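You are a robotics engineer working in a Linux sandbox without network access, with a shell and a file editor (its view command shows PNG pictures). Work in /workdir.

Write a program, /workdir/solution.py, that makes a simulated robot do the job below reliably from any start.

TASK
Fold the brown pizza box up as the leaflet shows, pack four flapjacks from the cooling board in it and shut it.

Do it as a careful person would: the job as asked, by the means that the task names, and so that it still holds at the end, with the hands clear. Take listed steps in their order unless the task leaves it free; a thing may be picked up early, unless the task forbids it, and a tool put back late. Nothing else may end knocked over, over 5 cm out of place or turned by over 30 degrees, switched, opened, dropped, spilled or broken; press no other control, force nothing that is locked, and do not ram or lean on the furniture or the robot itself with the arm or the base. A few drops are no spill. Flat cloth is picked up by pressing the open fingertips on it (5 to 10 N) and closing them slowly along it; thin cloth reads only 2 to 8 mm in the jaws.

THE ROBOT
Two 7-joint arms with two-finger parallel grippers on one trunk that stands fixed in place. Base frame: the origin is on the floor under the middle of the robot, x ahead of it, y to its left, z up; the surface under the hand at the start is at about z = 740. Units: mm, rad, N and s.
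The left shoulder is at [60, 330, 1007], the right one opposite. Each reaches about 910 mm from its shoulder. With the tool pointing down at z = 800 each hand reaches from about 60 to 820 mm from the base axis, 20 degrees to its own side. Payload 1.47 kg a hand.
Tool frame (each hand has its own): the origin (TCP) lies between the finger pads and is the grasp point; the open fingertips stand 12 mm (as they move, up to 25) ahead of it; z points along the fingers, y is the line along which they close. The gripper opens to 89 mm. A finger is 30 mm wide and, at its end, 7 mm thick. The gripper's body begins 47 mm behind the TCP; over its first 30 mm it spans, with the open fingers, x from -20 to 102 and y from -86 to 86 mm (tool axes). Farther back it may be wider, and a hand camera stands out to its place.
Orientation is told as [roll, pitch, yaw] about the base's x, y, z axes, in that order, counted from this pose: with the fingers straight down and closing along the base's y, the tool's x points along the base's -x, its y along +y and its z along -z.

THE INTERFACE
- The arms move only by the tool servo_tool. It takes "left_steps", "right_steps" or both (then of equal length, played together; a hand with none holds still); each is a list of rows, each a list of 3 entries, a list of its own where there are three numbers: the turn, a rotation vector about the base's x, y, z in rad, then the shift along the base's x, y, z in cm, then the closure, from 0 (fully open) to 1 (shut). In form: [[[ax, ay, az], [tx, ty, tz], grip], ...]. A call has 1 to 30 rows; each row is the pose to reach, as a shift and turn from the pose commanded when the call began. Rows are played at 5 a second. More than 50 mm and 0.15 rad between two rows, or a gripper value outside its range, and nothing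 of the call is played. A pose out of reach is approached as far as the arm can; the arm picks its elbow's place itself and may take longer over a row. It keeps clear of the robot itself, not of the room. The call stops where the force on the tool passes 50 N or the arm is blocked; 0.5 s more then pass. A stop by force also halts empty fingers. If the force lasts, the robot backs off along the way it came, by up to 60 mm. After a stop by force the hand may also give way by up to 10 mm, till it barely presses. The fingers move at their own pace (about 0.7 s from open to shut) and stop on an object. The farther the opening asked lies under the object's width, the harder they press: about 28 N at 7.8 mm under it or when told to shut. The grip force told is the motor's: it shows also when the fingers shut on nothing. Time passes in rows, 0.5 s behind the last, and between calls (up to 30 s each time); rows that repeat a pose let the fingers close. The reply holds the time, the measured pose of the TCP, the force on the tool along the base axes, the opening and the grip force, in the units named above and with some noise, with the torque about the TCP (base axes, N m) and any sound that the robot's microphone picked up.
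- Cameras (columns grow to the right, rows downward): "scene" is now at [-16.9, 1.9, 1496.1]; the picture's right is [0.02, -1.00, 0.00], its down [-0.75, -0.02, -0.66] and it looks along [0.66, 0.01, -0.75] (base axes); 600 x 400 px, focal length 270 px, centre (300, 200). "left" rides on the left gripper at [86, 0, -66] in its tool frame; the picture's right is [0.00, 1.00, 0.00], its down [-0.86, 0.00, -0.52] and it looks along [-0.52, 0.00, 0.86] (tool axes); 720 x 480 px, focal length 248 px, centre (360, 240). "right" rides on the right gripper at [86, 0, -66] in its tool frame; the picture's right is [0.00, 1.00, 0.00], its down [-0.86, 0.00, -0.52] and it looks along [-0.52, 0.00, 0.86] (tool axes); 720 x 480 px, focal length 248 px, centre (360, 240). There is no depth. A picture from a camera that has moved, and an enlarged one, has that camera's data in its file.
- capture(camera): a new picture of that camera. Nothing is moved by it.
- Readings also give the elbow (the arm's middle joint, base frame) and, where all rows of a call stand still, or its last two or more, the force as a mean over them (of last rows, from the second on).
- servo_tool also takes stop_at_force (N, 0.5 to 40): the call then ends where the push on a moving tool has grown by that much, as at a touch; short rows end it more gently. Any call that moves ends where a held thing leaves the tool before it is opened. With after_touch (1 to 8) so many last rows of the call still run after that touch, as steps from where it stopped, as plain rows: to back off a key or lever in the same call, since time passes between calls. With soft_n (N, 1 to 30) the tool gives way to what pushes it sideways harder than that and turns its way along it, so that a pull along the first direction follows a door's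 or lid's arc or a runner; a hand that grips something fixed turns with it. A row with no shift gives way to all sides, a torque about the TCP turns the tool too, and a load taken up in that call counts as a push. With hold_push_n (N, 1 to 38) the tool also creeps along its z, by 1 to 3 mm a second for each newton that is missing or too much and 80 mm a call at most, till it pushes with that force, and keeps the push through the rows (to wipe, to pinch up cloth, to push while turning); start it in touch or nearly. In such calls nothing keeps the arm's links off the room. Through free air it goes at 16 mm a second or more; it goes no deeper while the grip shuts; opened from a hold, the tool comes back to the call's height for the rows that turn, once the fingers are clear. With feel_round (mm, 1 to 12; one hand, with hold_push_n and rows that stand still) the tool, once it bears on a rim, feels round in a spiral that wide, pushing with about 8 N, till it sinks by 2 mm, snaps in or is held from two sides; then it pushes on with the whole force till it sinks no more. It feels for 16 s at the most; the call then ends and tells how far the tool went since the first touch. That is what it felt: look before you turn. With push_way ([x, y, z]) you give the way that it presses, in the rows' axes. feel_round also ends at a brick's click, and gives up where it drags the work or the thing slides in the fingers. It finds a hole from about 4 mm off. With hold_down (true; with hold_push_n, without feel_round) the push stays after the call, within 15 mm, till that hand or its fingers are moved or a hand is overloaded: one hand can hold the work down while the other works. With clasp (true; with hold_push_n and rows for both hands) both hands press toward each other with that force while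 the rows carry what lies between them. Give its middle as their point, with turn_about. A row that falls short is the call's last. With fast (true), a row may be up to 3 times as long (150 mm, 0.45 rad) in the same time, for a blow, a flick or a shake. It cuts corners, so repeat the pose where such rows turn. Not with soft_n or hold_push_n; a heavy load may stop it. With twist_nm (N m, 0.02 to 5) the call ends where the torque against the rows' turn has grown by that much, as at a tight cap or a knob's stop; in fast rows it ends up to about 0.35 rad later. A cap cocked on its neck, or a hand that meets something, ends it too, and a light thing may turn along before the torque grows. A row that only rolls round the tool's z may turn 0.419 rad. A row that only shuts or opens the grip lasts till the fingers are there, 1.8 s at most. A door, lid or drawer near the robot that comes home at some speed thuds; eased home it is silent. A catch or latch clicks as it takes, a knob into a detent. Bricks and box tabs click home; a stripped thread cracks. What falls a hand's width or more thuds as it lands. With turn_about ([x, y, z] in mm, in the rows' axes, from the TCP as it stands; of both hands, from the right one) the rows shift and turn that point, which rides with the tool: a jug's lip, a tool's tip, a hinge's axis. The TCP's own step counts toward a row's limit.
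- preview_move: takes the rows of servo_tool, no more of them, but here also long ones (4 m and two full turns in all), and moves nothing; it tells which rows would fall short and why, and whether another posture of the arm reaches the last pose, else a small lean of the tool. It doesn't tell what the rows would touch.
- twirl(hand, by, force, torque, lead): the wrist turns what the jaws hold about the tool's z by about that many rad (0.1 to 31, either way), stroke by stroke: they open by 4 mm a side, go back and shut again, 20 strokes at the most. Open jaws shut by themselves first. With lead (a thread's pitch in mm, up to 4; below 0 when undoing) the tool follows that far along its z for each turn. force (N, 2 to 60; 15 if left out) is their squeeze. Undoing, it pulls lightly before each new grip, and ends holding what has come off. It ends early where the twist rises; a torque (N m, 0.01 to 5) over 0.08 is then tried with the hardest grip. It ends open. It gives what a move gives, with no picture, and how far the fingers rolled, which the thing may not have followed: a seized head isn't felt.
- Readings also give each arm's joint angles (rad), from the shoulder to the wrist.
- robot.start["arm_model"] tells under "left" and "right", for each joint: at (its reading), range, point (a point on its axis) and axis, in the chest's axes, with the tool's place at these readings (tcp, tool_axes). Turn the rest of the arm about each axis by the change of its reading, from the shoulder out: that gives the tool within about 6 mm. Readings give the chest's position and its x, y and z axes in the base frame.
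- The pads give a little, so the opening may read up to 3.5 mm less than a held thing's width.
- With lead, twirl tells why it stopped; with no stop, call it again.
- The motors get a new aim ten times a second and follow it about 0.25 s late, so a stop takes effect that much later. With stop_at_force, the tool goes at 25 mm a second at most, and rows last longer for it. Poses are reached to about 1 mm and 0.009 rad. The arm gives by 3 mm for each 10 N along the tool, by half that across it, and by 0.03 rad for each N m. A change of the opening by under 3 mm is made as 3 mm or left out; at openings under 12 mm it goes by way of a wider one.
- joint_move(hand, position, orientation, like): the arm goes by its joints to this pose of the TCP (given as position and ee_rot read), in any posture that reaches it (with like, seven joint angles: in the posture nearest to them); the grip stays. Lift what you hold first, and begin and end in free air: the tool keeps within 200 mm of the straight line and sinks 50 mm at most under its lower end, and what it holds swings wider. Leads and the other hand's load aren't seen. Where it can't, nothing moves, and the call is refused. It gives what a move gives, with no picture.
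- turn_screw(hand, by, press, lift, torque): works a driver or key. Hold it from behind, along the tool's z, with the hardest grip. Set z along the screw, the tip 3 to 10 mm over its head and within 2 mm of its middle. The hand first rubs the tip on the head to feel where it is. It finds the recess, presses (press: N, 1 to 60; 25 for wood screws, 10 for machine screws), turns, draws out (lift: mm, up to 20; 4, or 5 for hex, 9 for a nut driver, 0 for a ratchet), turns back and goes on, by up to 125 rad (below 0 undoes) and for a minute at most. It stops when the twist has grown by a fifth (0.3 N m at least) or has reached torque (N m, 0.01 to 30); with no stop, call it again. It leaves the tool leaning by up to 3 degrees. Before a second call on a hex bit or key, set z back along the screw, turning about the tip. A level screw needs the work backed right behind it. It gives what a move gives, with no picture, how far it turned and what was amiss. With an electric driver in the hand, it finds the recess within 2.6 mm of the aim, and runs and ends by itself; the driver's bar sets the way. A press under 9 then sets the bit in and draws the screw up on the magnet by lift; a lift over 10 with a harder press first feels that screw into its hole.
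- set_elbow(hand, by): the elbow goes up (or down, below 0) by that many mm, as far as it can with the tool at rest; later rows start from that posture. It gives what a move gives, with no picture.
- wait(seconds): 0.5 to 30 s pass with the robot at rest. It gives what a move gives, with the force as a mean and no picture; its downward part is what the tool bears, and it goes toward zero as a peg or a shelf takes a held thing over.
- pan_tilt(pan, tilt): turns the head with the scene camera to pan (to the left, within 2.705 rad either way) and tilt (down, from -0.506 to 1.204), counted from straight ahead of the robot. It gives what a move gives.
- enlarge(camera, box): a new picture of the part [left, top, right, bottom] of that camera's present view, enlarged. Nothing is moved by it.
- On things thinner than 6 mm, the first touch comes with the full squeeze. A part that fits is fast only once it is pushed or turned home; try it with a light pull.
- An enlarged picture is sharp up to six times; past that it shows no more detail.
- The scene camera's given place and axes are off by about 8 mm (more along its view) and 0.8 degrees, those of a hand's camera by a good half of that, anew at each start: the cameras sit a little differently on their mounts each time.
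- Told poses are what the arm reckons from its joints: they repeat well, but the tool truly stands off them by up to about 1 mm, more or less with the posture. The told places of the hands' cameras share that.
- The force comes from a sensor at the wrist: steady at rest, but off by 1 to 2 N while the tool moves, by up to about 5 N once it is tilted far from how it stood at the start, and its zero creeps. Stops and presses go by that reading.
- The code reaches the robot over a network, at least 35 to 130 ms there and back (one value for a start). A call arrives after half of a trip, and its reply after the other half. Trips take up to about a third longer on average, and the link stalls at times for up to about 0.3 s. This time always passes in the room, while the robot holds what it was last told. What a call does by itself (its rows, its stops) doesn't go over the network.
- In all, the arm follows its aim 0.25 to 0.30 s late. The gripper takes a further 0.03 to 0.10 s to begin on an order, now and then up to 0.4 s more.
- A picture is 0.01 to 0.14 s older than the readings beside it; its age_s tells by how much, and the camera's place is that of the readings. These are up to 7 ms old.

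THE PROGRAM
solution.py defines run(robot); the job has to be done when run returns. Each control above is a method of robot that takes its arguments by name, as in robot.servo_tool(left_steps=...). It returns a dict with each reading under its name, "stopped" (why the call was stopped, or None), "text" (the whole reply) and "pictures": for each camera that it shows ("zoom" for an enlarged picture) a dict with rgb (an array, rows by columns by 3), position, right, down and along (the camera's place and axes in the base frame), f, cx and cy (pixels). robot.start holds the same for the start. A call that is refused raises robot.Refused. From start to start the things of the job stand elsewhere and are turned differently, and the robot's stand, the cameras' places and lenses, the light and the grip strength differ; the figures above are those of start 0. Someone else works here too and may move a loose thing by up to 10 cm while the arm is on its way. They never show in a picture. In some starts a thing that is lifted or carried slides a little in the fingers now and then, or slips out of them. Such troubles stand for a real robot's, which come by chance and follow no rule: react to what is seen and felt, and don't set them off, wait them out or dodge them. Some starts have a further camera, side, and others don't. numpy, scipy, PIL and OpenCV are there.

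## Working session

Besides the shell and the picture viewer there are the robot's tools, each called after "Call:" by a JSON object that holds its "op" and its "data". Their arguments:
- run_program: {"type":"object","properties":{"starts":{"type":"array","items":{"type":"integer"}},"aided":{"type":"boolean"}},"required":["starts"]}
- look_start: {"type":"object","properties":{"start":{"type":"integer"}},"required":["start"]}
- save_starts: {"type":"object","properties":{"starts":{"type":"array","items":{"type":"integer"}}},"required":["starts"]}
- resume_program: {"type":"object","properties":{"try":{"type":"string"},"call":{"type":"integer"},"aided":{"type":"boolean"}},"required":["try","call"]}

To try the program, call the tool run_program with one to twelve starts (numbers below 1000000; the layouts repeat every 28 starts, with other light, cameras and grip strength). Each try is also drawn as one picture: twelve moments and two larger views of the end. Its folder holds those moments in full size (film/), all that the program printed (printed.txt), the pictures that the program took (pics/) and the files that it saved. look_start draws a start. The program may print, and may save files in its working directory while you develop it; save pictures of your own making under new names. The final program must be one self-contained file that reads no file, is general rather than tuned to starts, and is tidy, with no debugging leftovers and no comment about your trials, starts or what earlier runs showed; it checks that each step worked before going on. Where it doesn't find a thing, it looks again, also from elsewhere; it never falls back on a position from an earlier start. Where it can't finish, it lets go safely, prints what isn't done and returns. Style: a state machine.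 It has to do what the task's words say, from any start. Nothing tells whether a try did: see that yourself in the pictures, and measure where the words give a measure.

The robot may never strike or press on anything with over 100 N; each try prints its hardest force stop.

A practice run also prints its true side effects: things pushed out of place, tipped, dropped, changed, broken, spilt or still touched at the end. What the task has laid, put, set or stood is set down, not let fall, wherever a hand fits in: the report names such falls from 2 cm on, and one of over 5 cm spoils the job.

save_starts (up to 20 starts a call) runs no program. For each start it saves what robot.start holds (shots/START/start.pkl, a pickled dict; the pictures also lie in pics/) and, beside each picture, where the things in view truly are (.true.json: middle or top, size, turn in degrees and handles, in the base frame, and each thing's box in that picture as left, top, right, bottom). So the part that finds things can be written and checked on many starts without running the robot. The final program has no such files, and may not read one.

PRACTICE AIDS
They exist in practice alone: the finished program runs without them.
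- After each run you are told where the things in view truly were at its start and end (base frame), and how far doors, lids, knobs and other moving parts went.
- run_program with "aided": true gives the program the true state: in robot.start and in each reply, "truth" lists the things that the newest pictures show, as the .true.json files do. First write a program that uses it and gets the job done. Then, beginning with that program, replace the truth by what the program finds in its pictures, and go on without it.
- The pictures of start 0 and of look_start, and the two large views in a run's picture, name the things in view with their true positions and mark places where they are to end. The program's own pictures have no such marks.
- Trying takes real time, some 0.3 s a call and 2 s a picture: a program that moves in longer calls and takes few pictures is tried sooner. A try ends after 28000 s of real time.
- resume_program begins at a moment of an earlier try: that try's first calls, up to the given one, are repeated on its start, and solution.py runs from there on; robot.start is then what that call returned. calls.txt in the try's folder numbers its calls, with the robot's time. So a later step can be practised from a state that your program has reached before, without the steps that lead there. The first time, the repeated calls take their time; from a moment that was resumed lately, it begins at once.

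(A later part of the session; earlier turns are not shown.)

```bash
cd /workdir && cat dev/steps.py
```

```text
def rad(d): return math.radians(d)
def look(b, k=75, tag=''):
    t = b.parts['box']; c = b.scene
    u = proj(c, V(*t['centre']) + V(0, 0, 20))
    r = b.r.enlarge(camera='scene', box=[float(x) for x in (u[0] - k, u[1] - k / 1.5, u[0] + k, u[1] + k / 1.5)]); b.note(r); t = b.parts['box']
    print('   ', tag, ', '.join(f"{x['name'][16:]}={x['now']:.0f}" for x in r['truth'] if 'now' in x), '|', t['centre'], t['yaw'], t['tilt'])
    b.B, b.RB = boxframe(b)
def peek(b, cam, tag=''):
    r = b.r.capture(camera=cam); b.note(r); t = b.parts['box']
    print('   ', tag, ', '.join(f"{x['name'][16:]}={x['now']:.0f}" for x in r['truth'] if 'now' in x), '|', t['centre'], t['yaw'], t['tilt'])
    b.B, b.RB = boxframe(b)
def begin(robot):
    b = Bot(robot); b.scene = b.cap('scene'); b.B, b.RB = boxframe(b); return b
def tip(p, R, w=0): return p - R @ V(0, 0, reach(w))
def sh(b, t, h):
    o = 'left' if h == 'right' else 'right'
    p, R = b.meas(h); q = b.RB.T @ (p + R @ V(0, 0, reach(b.last[h + '_width'])) - b.B(0, 0, 0))
    print(t, 't=%.0f' % b.last['time_s'], 'tip', q, 'w', b.last[h + '_width'], 'F', b.RB.T @ b.F(h), 'other', b.RB.T @ b.F(o))
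def press(b, h, x, y, R, w, n, z=3):
    B = b.B
    b.go(**{h: [(tip(B(x, y, 70), R, w), R, gw(w)), (tip(B(x, y, z + 8), R, w), R, gw(w))]})
    b.go(**{h: [(None,)] * 8}, hold_push_n=n, hold_down=True, push_way=[0, 0, -1])
    F = b.F(h) * V(1, 1, 0)
    b.go(**{h: [(b.cmd[h][0] + F * 0.3,)] * 3}, hold_push_n=n, hold_down=True, push_way=[0, 0, -1]); sh(b, 'hold', h)
def up(b, h, dz=70):
    b.go(**{h: [(b.meas(h)[0] + V(0, 0, dz),)]})
def side(b, s):
    B, RB = b.B, b.RB
    R = RB @ tool(90, 90 - 90 * s, 4); W = 70
    sd = s * np.sign((RB.T @ R)[0, 1])
    f = lambda x, z: fing(B(s * x, 35, z), R, W, sd)
    b.go(right=[(f(137, 70), R, gw(W)), (f(137, 7), R, gw(W))])
    b.go(right=[(f(136, -5),)], v=2, stop_at_force=3)
    z0 = b.meas('right')[0][2] - f(0, 0)[2]; print('z0', z0)
    b.go(right=[(f(132, z0 - 1),), (f(118, z0 - 1),)], v=2); sh(b, 'preload', 'right')
    P = []
    for th, pre in ((5, 12), (10, 12), (15, 12), (20, 12), (25, 12), (30, 11), (40, 9), (50, 7), (60, 5)):
        t = rad(th)
        P.append((f(81.5 + (48.5 - pre) * math.cos(t) - 1.5 * math.sin(t), z0 - 1 + (48.5 - pre + 4) * math.sin(t) + 1 * min(1, th / 10)),))
    b.go(right=P[:5], v=2); sh(b, 'lift25', 'right')
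    b.go(right=P[5:], v=3); sh(b, 'lift60', 'right'); peek(b, 'right')
    P = [(f(83, z0 + 36),)]
    for th in (105, 120, 134):
        t = rad(th)
        P.append((f(81.5 + 36 * math.cos(t) + 1.5 * math.sin(t), z0 + 1.5 + 36 * math.sin(t) - 1.5 * math.cos(t)),))
    b.go(right=P + [P[-1]] * 18, v=5); sh(b, 'over', 'right'); peek(b, 'right')
    b.go(right=[(f(75, 60),), (f(90, 75),)], v=10); peek(b, 'right')
def ear(b, h, s, e, end=140):
    B, RB = b.B, b.RB
    R = RB @ tool(90)
    def f(a, r=40, z=9):
        t = rad(a); d = V(-math.sin(t), math.cos(t)); n = V(math.cos(t), math.sin(t))
        half = 13.5 * abs(n[0]) + 15 * abs(n[1]) + 1.5
        q = V(83.5, 73) + d * r + n * half
        return tip(B(s * q[0], e * q[1], z), R)
    b.go(**{h: [(f(-30, z=75), R, 1), (f(-30), R, 1)]})
    b.go(**{h: [(f(a),) for a in range(-15, 91, 15)]}, v=8); sh(b, 'ear90', h); peek(b, h)
    b.go(**{h: [(f(a),) for a in np.linspace(100, end, 4)] + [(f(end),)] * 15}, v=8); sh(b, 'ear', h); peek(b, h)
    b.go(**{h: [(f(end - 15) + V(0, 0, 5),), (f(end - 15, z=75),)]}, v=25); peek(b, h)
def lift(b, h, f, n, L, z0, force, angles, v=3):
    """f(u,z): TCP for pad edge at distance u from crease; n outward unit vector (world). returns u of the edge"""
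    u = L - 8
    b.go(**{h: [(f(L + 4, z0 - 0.7),), (f(u, z0 - 0.7),)] + [(None,)]}, v=3)
    for k in range(3):
        F = b.F(h) @ n
        if F > force - 1.5: break
        u -= min(6, (force - F) / 1.1)
        b.go(**{h: [(f(u, z0 - 0.7),)] * 2}, v=3)
    sh(b, 'preload u=%.1f' % u, h)
    return u
def side2(b, s, force, stages):
    B, RB = b.B, b.RB
    R = RB @ tool(90, 90 - 90 * s, 3); W = 70
    sd = s * np.sign((RB.T @ R)[0, 1]); n = RB @ V(s, 0, 0)
    f = lambda u, z: fing(B(s * (81.5 + u), 35, z), R, W, sd)
    b.go(right=[(f(56, 70), R, gw(W)), (f(56, 7), R, gw(W))])
    b.go(right=[(f(56, -5),)], v=2, stop_at_force=3)
    z0 = b.meas('right')[0][2] - f(0, 0)[2]; print('z0', z0)
    for top in stages:
        u = lift(b, 'right', f, n, 48.5, z0, force, None)
        P = [(f(u * math.cos(rad(t)), z0 + u * math.sin(rad(t))),) for t in np.arange(8, top + 1, 8)]
        b.go(right=P + [P[-1]], v=6); sh(b, 'lift%d' % top, 'right'); peek(b, 'right')
        b.go(right=[(f(56, z0 + u * math.sin(rad(top))),), (f(56, z0 + 1),)], v=10); peek(b, 'right')
def release(b, h, dz=40):
    w = b.last[h + '_width']
    b.go(**{h: [(b.meas(h)[0] + V(0, 0, dz), None, gw(w + 6) if w > 5 else 1)]}, v=15)
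def edgelift(b, h, f, n, L, force=12, top=50, z0=None):
    """f(u,z): TCP for the pad's lower edge at u from the crease. Returns (z0, shift of the edge from nominal)."""
    b.go(**{h: [(f(L + 8, 70), f.R, 0), (f(L + 8, 6), f.R, 0)]})
    b.go(**{h: [(f(L + 8, -5),)]}, v=2, stop_at_force=3)
    z0 = b.meas(h)[0][2] - f(0, 0)[2]; print('z0', z0)
    F0 = b.F(h)
    u = L - 8
    b.go(**{h: [(f(L + 4, z0 - 0.5),), (f(u, z0 - 0.5),), (f(u, z0 + 3),), (None,)]}, v=4)
    for k in range(3):
        F = (b.F(h) - F0) @ n; sh(b, 'preload u=%.1f' % u, h)
        if F > force - 1.5: break
        u -= min(6, (force - F) / 1.1)
        b.go(**{h: [(f(u, z0 + 3),)] * 2}, v=3)
    pre = L - u
    P = []
    for t in np.arange(10, top + 1, 10):
        k = np.interp(t, [30, 60], [1, 0.6]); t = rad(t)
        P.append((f((L - pre * k) * math.cos(t), z0 + (L - pre * k) * math.sin(t)),))
    b.go(**{h: P + [P[-1]]}, v=5); sh(b, 'lifted', h)
    return z0
def side(b, s):
    B, RB = b.B, b.RB
    R = RB @ tool(90, 90 - 90 * s, 3); W = 88.8
    sd = s * np.sign((RB.T @ R)[0, 1]); n = RB @ V(s, 0, 0)
    f = lambda u, z: fing(B(s * (81.5 + u), 35, z), R, W, sd); f.R = R
    z0 = edgelift(b, 'right', f, n, 48.5)
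    peek(b, 'right'); B, RB = b.B, b.RB
    P = [(f(14, z0 + 35),), (f(1.5, z0 + 36),)]
    for th in (105, 120, 134):
        t = rad(th)
        P.append((f(36 * math.cos(t) + 1.5 * math.sin(t), z0 + 1.5 + 36 * math.sin(t) - 1.5 * math.cos(t)),))
    b.go(right=P + [P[-1]] * 18, v=6); sh(b, 'over', 'right'); peek(b, 'right')
    b.go(right=[(f(-5, 60),), (f(10, 75),)], v=15); peek(b, 'right')
def edgelift(b, h, f, n, L, force=12):
    """f(u,z): TCP for the pad's lower edge at u from the crease."""
    b.go(**{h: [(f(L + 8, 70), f.R, 0), (f(L + 8, 6), f.R, 0)]})
    b.go(**{h: [(f(L + 8, -5),)]}, v=2, stop_at_force=3)
    z0 = b.meas(h)[0][2] - f(0, 0)[2]; print('z0', z0)
    F0 = b.F(h)
    u = L - 10
    b.go(**{h: [(f(L + 4, z0 - 0.5),), (f(u, z0 - 0.5),), (f(u, z0 + 3),), (None,)]}, v=4)
    F = (b.F(h) - F0) @ n; sh(b, 'preload u=%.1f' % u, h)
    u -= np.clip((force - F) / 1.1, -2, 6)
    pre = L - u
    P = [(f(u, z0 + 3),)] + [(f(u * math.cos(rad(t)), z0 + u * math.sin(rad(t))),) for t in (10, 20, 30, 38)]
    b.go(**{h: P + [P[-1]] * 4}, v=5); sh(b, 'cracked', h)
    b.go(**{h: [(f(L + 6, z0 + 20),), (f(L + 6, z0 + 1.5),)]}, v=12); peek(b, h)
    P = [(f(L - pre + 4, z0 + 2),)] + [(f(L * math.cos(rad(t)) - pre + 4, z0 + 2 + L * (math.sin(rad(t)) - 0.17)),) for t in (20, 30, 40, 50)]
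    b.go(**{h: P + [P[-1]]}, v=6); sh(b, 'lifted', h)
    return z0
def side(b, s):
    B, RB = b.B, b.RB
    R = RB @ tool(90, 90 - 90 * s, 3); W = 88.8
    sd = s * np.sign((RB.T @ R)[0, 1]); n = RB @ V(s, 0, 0)
    f = lambda u, z: fing(B(s * (81.5 + u), 35, z), R, W, sd); f.R = R
    z0 = edgelift(b, 'right', f, n, 48.5)
    peek(b, 'right'); B, RB = b.B, b.RB
    P = [(f(14, z0 + 33),), (f(1.5, z0 + 35),)]
    for th in (105, 120, 138):
        t = rad(th)
        P.append((f(36 * math.cos(t) + 1.5 * math.sin(t), z0 + 1.5 + 36 * math.sin(t) - 1.5 * math.cos(t)),))
    b.go(right=P + [P[-1]] * 18, v=6); sh(b, 'over', 'right'); peek(b, 'right')
    b.go(right=[(f(-5, 60),), (f(10, 75),)], v=15); peek(b, 'right')
def ear(b, h, s, e, end=140):
    B, RB = b.B, b.RB
    R = RB @ tool(90)
    def f(a, r=40, z=9, gap=0):
        t = rad(a); d = V(-math.sin(t), math.cos(t)); n = V(math.cos(t), math.sin(t))
        half = 13.5 * abs(n[0]) + 15 * abs(n[1]) + 1.5 + gap
        q = V(83.5, 73) + d * r + n * half
        return tip(B(s * q[0], e * q[1], z), R)
    b.go(**{h: [(f(-45, z=75), R, 1), (f(-45), R, 1)]})
    b.go(**{h: [(f(a),) for a in np.linspace(-15, end, 11)] + [(f(end),)] * 15}, v=14)
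    b.go(**{h: [(f(a),) for a in (end - 20, end - 40, 80, 60)] + [(f(60, z=85),)]}, v=25); peek(b, h)
def press(b, h, x, y, R, w, n, z=3, bias=(0, 0)):
    B = b.B
    b.go(**{h: [(tip(B(x, y, 70), R, w), R, gw(w)), (tip(B(x, y, z + 7), R, w), R, gw(w))]})
    kw = dict(hold_push_n=n, hold_down=True, push_way=[0, 0, -1])
    b.go(**{h: [(None,)] * 6}, **kw)
    F = b.F(h) * V(1, 1, 0) + b.RB @ V(*bias, 0)
    b.go(**{h: [(b.cmd[h][0] + F * 0.8,)] * 4}, **kw); sh(b, 'hold', h)
def edgelift(b, h, f, n, L, force=12, crack=38, top=50):
    """f(u,z): TCP for the pad's lower edge at u from the crease. Returns z0 and the shift of the crease."""
    at = lambda: ((b.meas(h)[0] - f(0, 0)) @ n, (b.meas(h)[0] - f(0, 0))[2])
    b.go(**{h: [(f(L + 8, 70), f.R, 0), (f(L + 8, 6), f.R, 0)]})
    b.go(**{h: [(f(L + 8, -5),)]}, v=2, stop_at_force=3)
    z0 = at()[1]
    F0 = b.F(h)
    u = L - force * 0.8
    b.go(**{h: [(f(L + 4, z0 - 0.5),), (f(u, z0 - 0.5),), (f(u, z0 + 3),), (None,)]}, v=4)
    F = (b.F(h) - F0) @ n; sh(b, 'preload u=%.1f at %s' % (u, np.round(at(), 1)), h)
    u -= np.clip((force - F) / 1.1, -2, 6)
    pre = L - u
    P = [(f(u, z0 + 3),)] + [(f(u * math.cos(rad(t)), z0 + u * math.sin(rad(t))),) for t in np.linspace(10, crack, 4)]
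    b.go(**{h: P + [P[-1]] * 4}, v=5); sh(b, 'cracked', h)
    ue, ze = at(); d = ue - math.sqrt(L * L - ze * ze) - 1.5 * ze / L + 3; print('shift', d)
    b.go(**{h: [(f(L + d + 6, z0 + 20),), (f(L + d + 6, z0 + 1.5),)]}, v=12); peek(b, h)
    P = [(f(L + d - 7, z0 + 2),)] + [(f(L * math.cos(rad(t)) + d - 8, z0 + 2 + L * (math.sin(rad(t)) - 0.17)),) for t in np.linspace(20, top, 4)]
    b.go(**{h: P + [P[-1]]}, v=6); sh(b, 'lifted', h)
    return z0
def press(b, h, x, y, R, w, n, z=3, bias=(0, 0)):
    B = b.B
    low = 15 * math.hypot(R[0, 2], R[1, 2])
    b.go(**{h: [(tip(B(x, y, 70), R, w), R, gw(w)), (tip(B(x, y, z + low + 3), R, w), R, gw(w))]})
    kw = dict(hold_push_n=n, hold_down=True, push_way=[0, 0, -1])
    for k in range(3):
        b.go(**{h: [(None,)] * 6}, **kw)
        if b.F(h)[2] > 0.7 * n: break
    F = b.F(h) * V(1, 1, 0) + b.RB @ V(*bias, 0)
    b.go(**{h: [(b.cmd[h][0] + F * 0.6,)] * 4}, **kw); sh(b, 'hold', h)
def side(b, s, peak=150):
    B, RB = b.B, b.RB
    R = RB @ tool(90, 90 - 90 * s, 3); W = 88.8
    sd = s * np.sign((RB.T @ R)[0, 1]); n = RB @ V(s, 0, 0)
    f = lambda u, z: fing(B(s * (81.5 + u), 35, z), R, W, sd); f.R = R
    z0 = edgelift(b, 'right', f, n, 48.5)
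    peek(b, 'right'); B, RB = b.B, b.RB
    def arc(th, r=39):
        t = rad(th); return f(r * math.cos(t) + 1.5 * math.sin(t), z0 + 1.5 + r * math.sin(t) - 1.5 * math.cos(t))
    P = [(f(14, z0 + 33),), (f(1.5, z0 + 37),)] + [(arc(t),) for t in (105, 120, 135, peak)]
    b.go(right=P + [P[-1]], v=6); sh(b, 'over', 'right'); peek(b, 'right')
    off = arc(peak - 3) - b.meas('right')[0]
    b.go(right=[(arc(peak) + off,)] * 26, v=6); sh(b, 'over', 'right'); peek(b, 'right')
    b.go(right=[(arc(120, 45),), (f(-5, 60),), (f(10, 75),)], v=15); peek(b, 'right')
def front_crease(b):
    B, RB = b.B, b.RB
    h = 'left'
    R = RB @ tool(180, -90, 3); W = 88.8
    sd = -np.sign((RB.T @ R)[1, 1]); n = RB @ V(0, -1, 0)
    f = lambda u, z: fing(B(0, -128 - u, z), R, W, sd); f.R = R
    z0 = edgelift(b, h, f, n, 49.5, force=12, crack=40, top=55)
    P = [(f(14, z0 + 35),), (f(1.5, z0 + 37),)]
    for th in (105, 120, 135):
        t = rad(th)
        P.append((f(36 * math.cos(t) + 1.5 * math.sin(t), z0 + 4 + 36 * math.sin(t) - 1.5 * math.cos(t)),))
    b.go(left=P + [P[-1]] * 10, v=6); sh(b, 'over', h)
    b.go(left=[(f(0, z0 + 42),), (f(30, z0 + 35),), (f(30, z0 + 1),)], v=12); peek(b, h)
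    return z0
def front_up(b, z0):
    B, RB = b.B, b.RB; h = 'left'
    sd = -np.sign(tool(180, -90, 3)[1, 1])
    def g(A, lam, w):
        R = RB @ tool(180, -90, lam); return fing(B(0, A[0], z0 + A[1]), R, w, sd), R, gw(w)
    arc = [g((-76.5 - 45 * math.cos(rad(t)), 2 + 45 * math.sin(rad(t))), 3, 88.8) for t in (0, 10, 20, 30, 40)]
    b.go(left=[g((-134, 1), 3, 88.8)] + arc, v=6); peek(b, h); B, RB = b.B, b.RB
    b.go(left=[g((-110, 33), 12, 88.8), g((-100, 34), 25, 88.8), g((-90, 35), 40, 88.8), g((-84, 35), 50, 88.8), (None,)], v=12); sh(b, '80', h); look(b)
def sync(b, h):
    p, R = b.meas(h); d = p - b.cmd[h][0]
    if np.linalg.norm(d) > 2: print('sync', h, d)
    b.cmd[h][0] = p
def release(b, h, dz=40):
    w = b.last[h + '_width']
    b.go(**{h: [(b.meas(h)[0] + V(0, 0, dz), None, gw(w + 6) if w > 5 else 1), (None,)]}, v=15); sync(b, h)
def front_lift(b, s=1, force=7, top=32):
    B, RB = b.B, b.RB; h = 'left'; W = 88.8
    R1 = tool(-90, 90 - 90 * s, 3); sd = s * np.sign(R1[0, 1]); n = RB @ V(s, 0, 0)
    def f(u, z, th=0):
        Q = rx(-th); O = V(0, -76.5, 1.5)
        p = O + Q @ (V(s * u, -172, z) - O)
        return fing(B(*p), RB @ Q @ R1, W, sd), RB @ Q @ R1, 0
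    b.go(left=[f(86, 60), f(86, 6)])
    b.go(left=[f(86, -5)], v=2, stop_at_force=3)
    z0 = (b.meas(h)[0] - f(86, 0)[0])[2]; F0 = b.F(h)
    u = 77.5 - force * 0.8
    b.go(left=[f(81, z0 - 0.5), f(u, z0 - 0.5), f(u, z0 + 2), (None,)], v=4)
    F = (b.F(h) - F0) @ n; sh(b, 'preload u=%.1f' % u, h)
    u -= np.clip((force - F) / 1.1, -2, 6)
    b.go(left=[f(u, z0 + 2)] + [f(u, z0, t) for t in np.linspace(4, top / 2, 4)], v=8); sh(b, 'half', h); peek(b, h)
    b.go(left=[f(u, z0, t) for t in np.linspace(top / 2 + 4, top, 4)] + [(None,)] * 4, v=8); sh(b, 'top', h); peek(b, h)
    b.go(left=[f(u, z0, top * 0.7), f(88, z0, top * 0.7), f(88, z0 + 50, top * 0.7)], v=12); peek(b, h)
    return z0
def front_roll(b, z0):
    B, RB = b.B, b.RB; h = 'left'
    sd = np.sign(tool(180, -90, 3)[1, 1])
    off = np.zeros(3)
    def g(P, lam, w):
        R = RB @ tool(180, -90, lam); return fing(B(0, P[0], z0 + P[1]), R, w, sd) + off, R, gw(w)
    def arc(t, r=78):
        t = rad(t); return V(-76.5 - r * math.cos(t) - 8 * math.sin(t), 1.5 + r * math.sin(t) - 8 * math.cos(t))
    b.go(left=[g((-215, 90), 10, 0), g((-200, 14), 45, 0), g((-160, 13), 45, 0)]); look(b)
    b.go(left=[g(arc(t), 45, 0) for t in np.linspace(25, 90, 7)], v=12); sh(b, 'up', h); look(b)
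    def top(t, r=27):
        t = rad(t); return V(-76.5 + r * math.sin(t) - 7 * math.cos(t), 49.6 + r * math.cos(t) + 7 * math.sin(t))
    for ts in ((15, 30), (45, 60), (75, 90)):
        b.go(left=[g(top(t), 45, 0) for t in ts] + [(None,)], v=5); sh(b, 'top%d' % ts[-1], h); look(b)
< truncated lines 272-406 >
...(b, 'right', f, n, 48.5, 12, 38, 50, K)
    peek(b, 'right'); B, RB = b.B, b.RB
    def arc(th, r=39):
        t = rad(th); return f(r * math.cos(t) + 1.5 * math.sin(t), z0 + 1.5 + r * math.sin(t) - 1.5 * math.cos(t))
    P = [f(14, z0 + 33, 10), f(1.5, z0 + 37)] + [arc(t) for t in (105, 120, 135, 150)]
    b.go(right=P + [P[-1]], v=8); sh(b, 'over', 'right'); fine(b, 'right', K)
    for t in (160, peak):
        b.go(right=[arc(t)] * 3, v=6); sh(b, 'over%d' % t, 'right'); fine(b, 'right', K)
    b.go(right=[(None,)] * 20); fine(b, 'right', K)
    b.go(right=[arc(145), arc(120, 42), arc(95, 45), arc(80, 45), f(10, 75)], v=15); fine(b, 'right', K)
def side(b, s, peak=160):
    B, RB = b.B, b.RB; W = 88.8
    sd = s * np.sign(tool(90, 90 - 90 * s, 3)[0, 1]); n = RB @ V(s, 0, 0)
    def f(u, z, lam=3):
        R = RB @ tool(90, 90 - 90 * s, lam); return fing(B(s * (81.5 + u), 35, z), R, W, sd), R, 0
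    nm = 'right ' if s > 0 else 'left '; K = (nm + 'side', nm + 'front ear')
    z0 = lift2(b, 'right', f, n, 48.5, 12, 42, 55, K)
    peek(b, 'right'); B, RB = b.B, b.RB
    def arc(th, r=39):
        t = rad(th); return f(r * math.cos(t) + 1.5 * math.sin(t), z0 + 1.5 + r * math.sin(t) - 1.5 * math.cos(t))
    b.go(right=[f(14, z0 + 33, 10), f(1.5, z0 + 37)] + [arc(t) for t in (105, 120, 135, 150, peak)] + [(None,)] * 35, v=8); sh(b, 'over', 'right'); fine(b, 'right', K)
    b.go(right=[arc(145), arc(120, 42), arc(95, 45), arc(80, 45), f(10, 75)], v=15); fine(b, 'right', K)
def ear(b, h, s, e, end=150):
    B, RB = b.B, b.RB
    R = RB @ tool(90 * e)
    def f(a, r=40, z=9, gap=0):
        t = rad(a); d = V(-math.sin(t), math.cos(t)); n = V(math.cos(t), math.sin(t))
        half = 13.5 * abs(n[0]) + 15 * abs(n[1]) + 1.5 + gap
        q = V(82, 73) + d * r + n * half
        return tip(B(s * q[0], e * q[1], z), R)
    b.go(**{h: [(f(-55, z=75), R, 1), (f(-55), R, 1)]})
    b.go(**{h: [(f(a),) for a in np.linspace(-30, end, 11)] + [(f(end),)] * 15}, v=16)
    b.go(**{h: [(f(a),) for a in (end - 20, end - 40, 80, 60)] + [(f(60, z=85),)]}, v=25); peek(b, h)
def tray(b):
    jm(b, 'left', b.B(0, -180, 220), b.RB @ tool(-90, -90, 20))
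    jm(b, 'right', b.B(60, 60, 200), b.RB @ tool(90))
    Rl = b.RB @ tool(-90, -90, 20)
    press(b, 'left', -15, -50, Rl, 50, 37, bias=(4, 0)); peek(b, 'right')
    side(b, 1)
    release(b, 'left')
    press(b, 'left', 15, -50, Rl, 50, 37, bias=(-4, 0)); peek(b, 'right')
    side(b, -1)
    ear(b, 'right', -1, 1); ear(b, 'right', 1, 1)
    release(b, 'left', 60)
    b.go(left=[(b.B(60, -130, 130), b.RB @ tool(-90))])
    press(b, 'right', 0, 30, b.RB @ tool(90, 90, 30), 50, 30); peek(b, 'left')
    ear(b, 'left', 1, -1); ear(b, 'left', -1, -1)
    b.go(left=[(b.B(0, -140, 130), b.RB @ tool(180))], w=0.14); peek(b, 'left')
    z0 = front_lift(b)
    front_roll(b, z0)
def shift_box(b, centre, yaw):
    R = tool(180); q = V(0, -73, 30)
    b.go(left=[(tip(b.B(0, -73, 90), b.RB @ R), b.RB @ R, gw(45)), (tip(b.B(*q), b.RB @ R),)])
    b.go(left=[(None, None, 1)] * 4); sh(b, 'pinch', 'left')
    R1 = rz(yaw)
    b.go(left=[(tip(V(*centre, 740) + R1 @ q, R1 @ R), R1 @ R)], v=25, w=0.08)
    b.go(left=[(None, None, gw(45))] * 3 + [(b.cmd['left'][0] + V(0, 0, 70),)]); look(b)
def tab(b, O, out, cam, L, K, peak=178):
    """O point on the crease, out: azimuth of the outward direction in the box frame."""
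    B, RB = b.B, b.RB; W = 88.8
    d = V(math.cos(rad(out)), math.sin(rad(out)), 0); n = RB @ d
    sd = np.sign(tool(cam, out, 3)[:, 1] @ d)
    def f(u, z, lam=3, w=W):
        R = RB @ tool(cam, out, lam); return fing(B(*(V(*O, 0) + d * u + V(0, 0, z))), R, w, sd), R, gw(w)
    z0 = lift2(b, 'right', f, n, L, 13, 44, 58, K)
    peek(b, 'right'); B, RB = b.B, b.RB
    def arc(th, r=31, w=0):
        t = rad(th); return f(r * math.cos(t) + 1.5 * math.sin(t), z0 + 1.5 + r * math.sin(t) - 1.5 * math.cos(t), 3, w)
    b.go(right=[f(12, z0 + 27, 10), f(1.5, z0 + 29)], v=8)
    b.go(right=[f(22, z0 + 50), f(22, z0 + 50, 3, 0), (None,), (None,), f(22, z0 + 28, 3, 0)], v=15); fine(b, 'right', K)
    b.go(right=[f(1.5, z0 + 28, 3, 0)] + [arc(t, r) for t, r in ((105, 30), (120, 28), (135, 26), (150, 24), (165, 23), (peak, 23))] + [(None,)] * 25, v=8); sh(b, 'over', 'right'); fine(b, 'right', K)
    b.go(right=[arc(150, 26), arc(120, 32), arc(95, 35), arc(80, 38), f(10, 75, 3, 0)], v=15); fine(b, 'right', K)
def frame(b, O, out, cam):
    d = V(math.cos(rad(out)), math.sin(rad(out)), 0)
    sd = np.sign(tool(cam, out, 3)[:, 1] @ d)
    def f(u, z, lam=3, w=88.8):
        R = b.RB @ tool(cam, out, lam); return fing(b.B(*(V(*O, 0) + d * u + V(0, 0, z))), R, w, sd), R, gw(w)
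    return f, b.RB @ d
def flatten(b, O, out, cam, K, peak=178):
    f0, n = frame(b, O, out, cam)
    f = lambda u, z, lam=3: f0(u + 7, z, lam, 0)
    def arc(th, r, lam=3):
        t = rad(th); return f(r * math.cos(t) + 1.5 * math.sin(t), 1.5 + r * math.sin(t) - 1.5 * math.cos(t), lam)
    b.go(right=[f(50, 70, 25), f(48, 12, 25)])
    b.go(right=[arc(30, 27, 25), arc(50, 27, 25), arc(70, 27, 18), arc(90, 27, 8)], v=10); fine(b, 'right', K)
    b.go(right=[arc(t, r) for t, r in ((105, 28), (120, 28), (135, 26), (150, 24), (165, 23), (peak, 23))] + [(None,)] * 25, v=8); sh(b, 'over', 'right'); fine(b, 'right', K)
    b.go(right=[arc(150, 26), arc(120, 32), arc(95, 35), arc(80, 38), f(10, 75)], v=15); fine(b, 'right', K)
def crack(b, O, out, cam, L, K):
    f, n = frame(b, O, out, cam)
    z0 = lift2(b, 'right', f, n, L, 13, 44, 58, K)
    b.go(right=[f(12, z0 + 27, 10), f(1.5, z0 + 29), (None,)], v=8); fine(b, 'right', K)
    b.go(right=[f(25, z0 + 35), f(45, z0 + 40), f(45, z0 + 70)], v=15); fine(b, 'right', K)
def flatten(b, O, out, cam, K, peak=178, lean=8):
    f0, n = frame(b, O, out, cam)
    f = lambda u, z, lam=3: f0(u + 7, z, lam, 0)
    def arc(th, r, lam=3):
        t = rad(th); return f(r * math.cos(t) + 1.5 * math.sin(t), 1.5 + r * math.sin(t) - 1.5 * math.cos(t), lam)
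    b.go(right=[f(46, 70, lean), f(44, 18, lean)])
    b.go(right=[f(30, 20, lean), f(15, 26, lean), arc(90, 27, 5)], v=10); fine(b, 'right', K)
    b.go(right=[arc(t, r) for t, r in ((105, 28), (120, 28), (135, 26), (150, 24), (165, 23), (peak, 23))] + [(None,)] * 25, v=8); sh(b, 'over', 'right'); fine(b, 'right', K)
    b.go(right=[arc(150, 26), arc(120, 32), arc(95, 35), arc(80, 38), f(10, 75)], v=15); fine(b, 'right', K)
def raise_lid(b):
    B, RB = b.B, b.RB
    R = tool(90, 90, 40); O = V(0, 76.5, 1.5); q = V(76, 205, 14)
    def f(a, w, back=0):
        Q = rx(a); return tip(B(*(O + Q @ (q - O))), RB @ Q @ R) - RB @ Q @ R[:, 2] * back, RB @ Q @ R, gw(w)
    R = tool(-90, 90, 40)
    b.go(right=[f(0, 30, 90)], w=0.14); b.go(right=[f(0, 30)], v=20)
    b.go(right=[f(0, 0)] * 4); sh(b, 'pinch', 'right'); look(b)
    for A in ((10, 20, 30), (45, 60), (75, 90)):
        b.go(right=[f(a, 0) for a in A] + [(None,)], v=15, w=0.08); sh(b, A[-1], 'right'); print(b.extra()); look(b)
    b.go(right=[(None,)] * 15)
    b.go(right=[f(a, 0) for a in (75, 55)] + [f(55, 30)] * 3 + [f(55, 30, 70)], v=20, w=0.1); look(b)
def lidpt(a, phi, r, n=0):
    a, t = rad(a), rad(a + phi)
    return V(76.5 + 48.1 * math.cos(a) + r * math.cos(t) + n * math.sin(t), 1.5 + 48.1 * math.sin(a) + r * math.sin(t) - n * math.cos(t))
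def raise_lid(b):
    B, RB = b.B, b.RB
    R = tool(-90, 90, 45); O = V(0, 76.5, 1.5); q = V(75.5, 190, 18)
    def f(a, w, back=0):
        Q = rx(a); R1 = RB @ Q @ R; return tip(B(*(O + Q @ (q - O))), R1) - R1[:, 2] * back, R1, gw(w)
    b.go(right=[f(0, 30, 90)], w=0.14); b.go(right=[f(0, 30)], v=20)
    b.go(right=[f(0, 0)] * 4); sh(b, 'pinch', 'right'); look(b)
    for A in ((10, 20, 30), (45, 60), (75, 90)):
        b.go(right=[f(a, 0) for a in A] + [(None,)], v=15, w=0.08); sh(b, A[-1], 'right'); print(b.extra()); look(b)
    b.go(right=[(None,)] * 20)
    b.go(right=[f(a, 0) for a in (75, 60, 48)] + [f(48, 30)] * 3 + [f(48, 30, 70)], v=20, w=0.1); look(b)
def raise_lid(b):
    B, RB = b.B, b.RB
    R = tool(-90, 90, 45); O = V(0, 76.5, 1.5); q = V(75.5, 190, 18)
    def f(a, w, back=0):
        Q = rx(a); R1 = RB @ Q @ R; return tip(B(*(O + Q @ (q - O))), R1) - R1[:, 2] * back, R1, gw(w)
    b.go(right=[f(0, 30, 90)], w=0.14); b.go(right=[f(0, 30)], v=20)
    b.go(right=[f(0, 0)] * 4); sh(b, 'pinch', 'right')
    b.go(right=[f(a, 0) for a in (10, 20, 30, 45, 62)] + [(None,)] * 15, v=15, w=0.08); sh(b, 62, 'right'); print(b.extra()); look(b)
    b.go(right=[f(a, 0) for a in (50, 35)] + [f(35, 30)] * 3 + [f(35, 30, 70)], v=20, w=0.1); look(b)
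def close_lid(b, a0, p0):
    B, RB = b.B, b.RB
    R = RB @ tool(180, -90, 50)
    b.go(left=[(tip(B(0, -110, 110), R), R, 1), (tip(B(0, -70, 62), R),)], w=0.14)
    b.go(left=[(None,)] * 6, hold_push_n=8, hold_down=True, push_way=[0, 0, -1]); sh(b, 'hold', 'left'); look(b)
    B, RB = b.B, b.RB
    def g(a, phi, lam, r=120, n=8):
        R1 = RB @ tool(180, 90, lam); P = lidpt(a, phi, r, n); return tip(B(0, *P), R1), R1, 1
    b.go(right=[g(a0, p0, 40, 190, 50), g(a0, p0, 40, 120, 30)], w=0.14); look(b)
    b.go(right=[g(a, p, 40) for a, p in zip(np.linspace(a0, 90, 4), np.linspace(p0, max(p0, 50), 4))] + [(None,)], v=20); sh(b, 'up', 'right'); print(b.extra()); look(b)
    release(b, 'left', 10); b.go(left=[(tip(B(0, -160, 100), R),)]); look(b)
    return g
def close_lid(b, a0, p0):
    B, RB = b.B, b.RB
    R = RB @ tool(0, 0, 38); p = tip(B(52, -73, 34), R)
    b.go(left=[(p - R[:, 2] * 110, RB @ tool(-90), gw(36)), (p - R[:, 2] * 90, R), (p,)], w=0.14); b.go(left=[(None, None, 1)] * 4); sh(b, 'pinch', 'left'); look(b)
    B, RB = b.B, b.RB
    def g(a, phi, lam, r=120, n=8):
        R1 = RB @ tool(180, 90, lam); P = lidpt(a, phi, r, n); return tip(B(0, *P), R1), R1, 1
    b.go(right=[g(a0, p0, 40, 190, 50), g(a0, p0, 40, 120, 30)], w=0.14); look(b)
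    b.go(right=[g(a, p, 40) for a, p in zip(np.linspace(a0, 90, 4), np.linspace(p0, max(p0, 55), 4))] + [(None,)], v=20); sh(b, 'up', 'right'); print(b.extra()); look(b)
    b.go(left=[(None, None, gw(20))] * 3 + [(p - R[:, 2] * 90,)], v=20); look(b)
    return g
def close_lid(b, a0, p0):
    B, RB = b.B, b.RB
    R = RB @ tool(-90, -90, 20); p = tip(B(0, -94, 32), R, 88.8)
    b.go(left=[(p + V(0, 0, 80), R, 0), (p,)], w=0.14)
    def g(a, phi, lam, r=120, n=8):
        R1 = b.RB @ tool(180, 90, lam); P = lidpt(a, phi, r, n); return tip(b.B(0, *P), R1), R1, 1
    b.go(right=[g(a0, p0, 40, 190, 50), g(a0, p0, 40, 135, 25)], w=0.14); look(b)
    b.go(right=[g(a, p, 40, r) for a, p, r in zip(np.linspace(a0, 90, 4), np.linspace(p0, max(p0, 60), 4), np.linspace(135, 112, 4))] + [(None,)], v=20); sh(b, 'up', 'right'); print(b.extra()); look(b)
    b.go(left=[(p - R[:, 2] * 90,)], v=20); look(b)
    return g
def close_lid(b, a0):
    B, RB = b.B, b.RB
    R = RB @ tool(-90, -90, 30); p = tip(B(0, -59, 62), R, 88.8)
    b.go(left=[(p + V(0, 0, 60), R, 0), (p,)], w=0.14)
    b.go(left=[(None,)] * 6, hold_push_n=10, hold_down=True, push_way=[0, 0, -1]); sh(b, 'hold', 'left'); look(b)
    def g(a, phi, lam, r=120, n=8):
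        R1 = b.RB @ tool(180, 90, lam); P = lidpt(a, phi, r, n); return tip(b.B(0, *P), R1), R1, 1
    b.go(right=[(b.B(0, 300, 200), b.RB @ tool(180, 90, 30), 1), g(35, 0, 60, 200, 20), g(20, 0, 65, 170, 20), g(22, 0, 65, 125, 15)], w=0.14)
    b.go(right=[g(a, 0, 55, 125) for a in (35, 50, 70, 90)] + [g(90, a, 55 - a / 2) for a in (15, 30, 45)] + [(None,)], v=20); sh(b, 'up', 'right'); print(b.extra()); look(b)
    release(b, 'left', 12); b.go(left=[(p + b.RB @ V(0, -80, 40),)]); look(b)
    return g
def flatten(b, O, out, cam, K, peak=178, lean=8):
    f0, n = frame(b, O, out, cam)
    f = lambda u, z, lam=3: f0(u + 7, z, lam, 0)
    def arc(th, r, lam=3):
        t = rad(th); return f(r * math.cos(t) + 1.5 * math.sin(t), 1.5 + r * math.sin(t) - 1.5 * math.cos(t), lam)
    b.go(right=[f(46, 70, lean), f(44, 18, lean)])
    b.go(right=[f(30, 20, lean), f(15, 26, lean), arc(90, 27, 5)] + [arc(t, np.interp(t, [120, 165], [28, 23])) for t in np.linspace(105, peak, 6)] + [(None,)] * 25, v=8); sh(b, 'over', 'right'); fine(b, 'right', K)
    b.go(right=[arc(peak - 20, 26), arc(95, 32), arc(70, 35), f(40, 75)], v=15); fine(b, 'right', K)
def flatten(b, O, out, cam, K, peak=178, lean=8, w=88.8):
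    f, n = frame(b, O, out, cam)
    def arc(th, r, lam=3, w=w):
        t = rad(th); return f(r * math.cos(t) + 1.5 * math.sin(t), 1.5 + r * math.sin(t) - 1.5 * math.cos(t), lam, w)
    b.go(right=[f(42, 70, lean), f(40, 19, lean)])
    b.go(right=[f(28, 22, lean), f(15, 27, lean), arc(90, 29, 5, 88.8)], v=10)
    if w < 88: b.go(right=[arc(90, 29, 5, x) for x in np.linspace(88, w, 6)], v=10)
    b.go(right=[arc(t, np.interp(t, [120, 165], [29, 27])) for t in np.linspace(105, peak, 6)] + [(None,)] * 25, v=8); sh(b, 'over', 'right'); fine(b, 'right', K)
    b.go(right=[arc(peak - 20, 28), arc(95, 32), arc(70, 35), f(40, 75, 3, w)], v=15); fine(b, 'right', K)
def close_lid(b, a0):
    B, RB = b.B, b.RB
    R = RB @ tool(180); p = tip(B(0, -73, 30), R)
    b.go(left=[(p + V(0, 0, 80), R, gw(36)), (p,)], w=0.14); b.go(left=[(None, None, 1)] * 4); sh(b, 'hold', 'left'); look(b)
    def g(a, phi, lam, r=120, n=8):
        R1 = b.RB @ tool(180, 90, lam); P = lidpt(a, phi, r, n); return tip(b.B(0, *P), R1), R1, 1
    b.go(right=[(b.B(0, 300, 200), b.RB @ tool(180, 90, 30), 1), g(35, 0, 60, 200, 20), g(20, 0, 65, 170, 20), g(22, 0, 65, 125, 15)], w=0.14)
    b.go(right=[g(a, 0, 55, 125) for a in (35, 50, 70, 90)] + [g(90, a, 55 - a / 2) for a in (15, 27)] + [(None,)] * 5, v=20); sh(b, 'up', 'right'); print(b.extra()); look(b)
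    R = RB @ tool(180, -90, 20)
    b.go(left=[(None, None, gw(24))] * 3 + [(p + V(0, 0, 35),), (tip(B(0, -100, 65), R), R, 1), (tip(B(0, -88, 35), R),)], v=20); look(b)
    b.go(right=[g(90, a, 55 - a / 2, r) for a, r in ((40, 116), (55, 112))] + [(None,)], v=12); sh(b, 55, 'right'); print(b.extra()); look(b)
    return g
def jacks(b):
    r = b.r.capture(camera='left')
    return [t for t in r['truth'] if t['name'] == 'flapjack']
def pack(b, t, x, y):
    c = V(*t['centre']); az = t['yaw'] % 180 - 180
    az = az if az < -20 else az + 180
    R = tool(az)
    b.go(left=[(c + V(0, 0, 120), R, gw(58))], w=0.14); b.go(left=[(c + V(0, 0, 17), R, gw(58))], v=20)
    for w in (48, 44, 41, 38, 35):
        b.go(left=[(None, None, gw(w))] * 2); print(w, b.last['left_width'], b.last['left_grip_force'], b.F('left'))
        if b.last['left_grip_force'] > 2: break
    b.carry = True
    b.go(left=[(c + V(0, 0, 110),)] + [(None,)] * 3, v=20); print('up', b.last['left_width'], b.last['left_grip_force'], b.F('left'), b.extra())
    R = b.RB @ tool(-90)
    b.go(left=[(b.B(x, y, 120), R)], w=0.1)
    b.go(left=[(b.B(x, y, 3 + 9 + 17 + 1), R), (None,)], v=15); print('down', b.last['left_width'], b.last['left_grip_force'], b.F('left'), b.extra())
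    b.carry = False
    b.go(left=[(None, None, gw(48))] * 2 + [(b.B(x, y, 120),)], v=20); print(b.extra())
```

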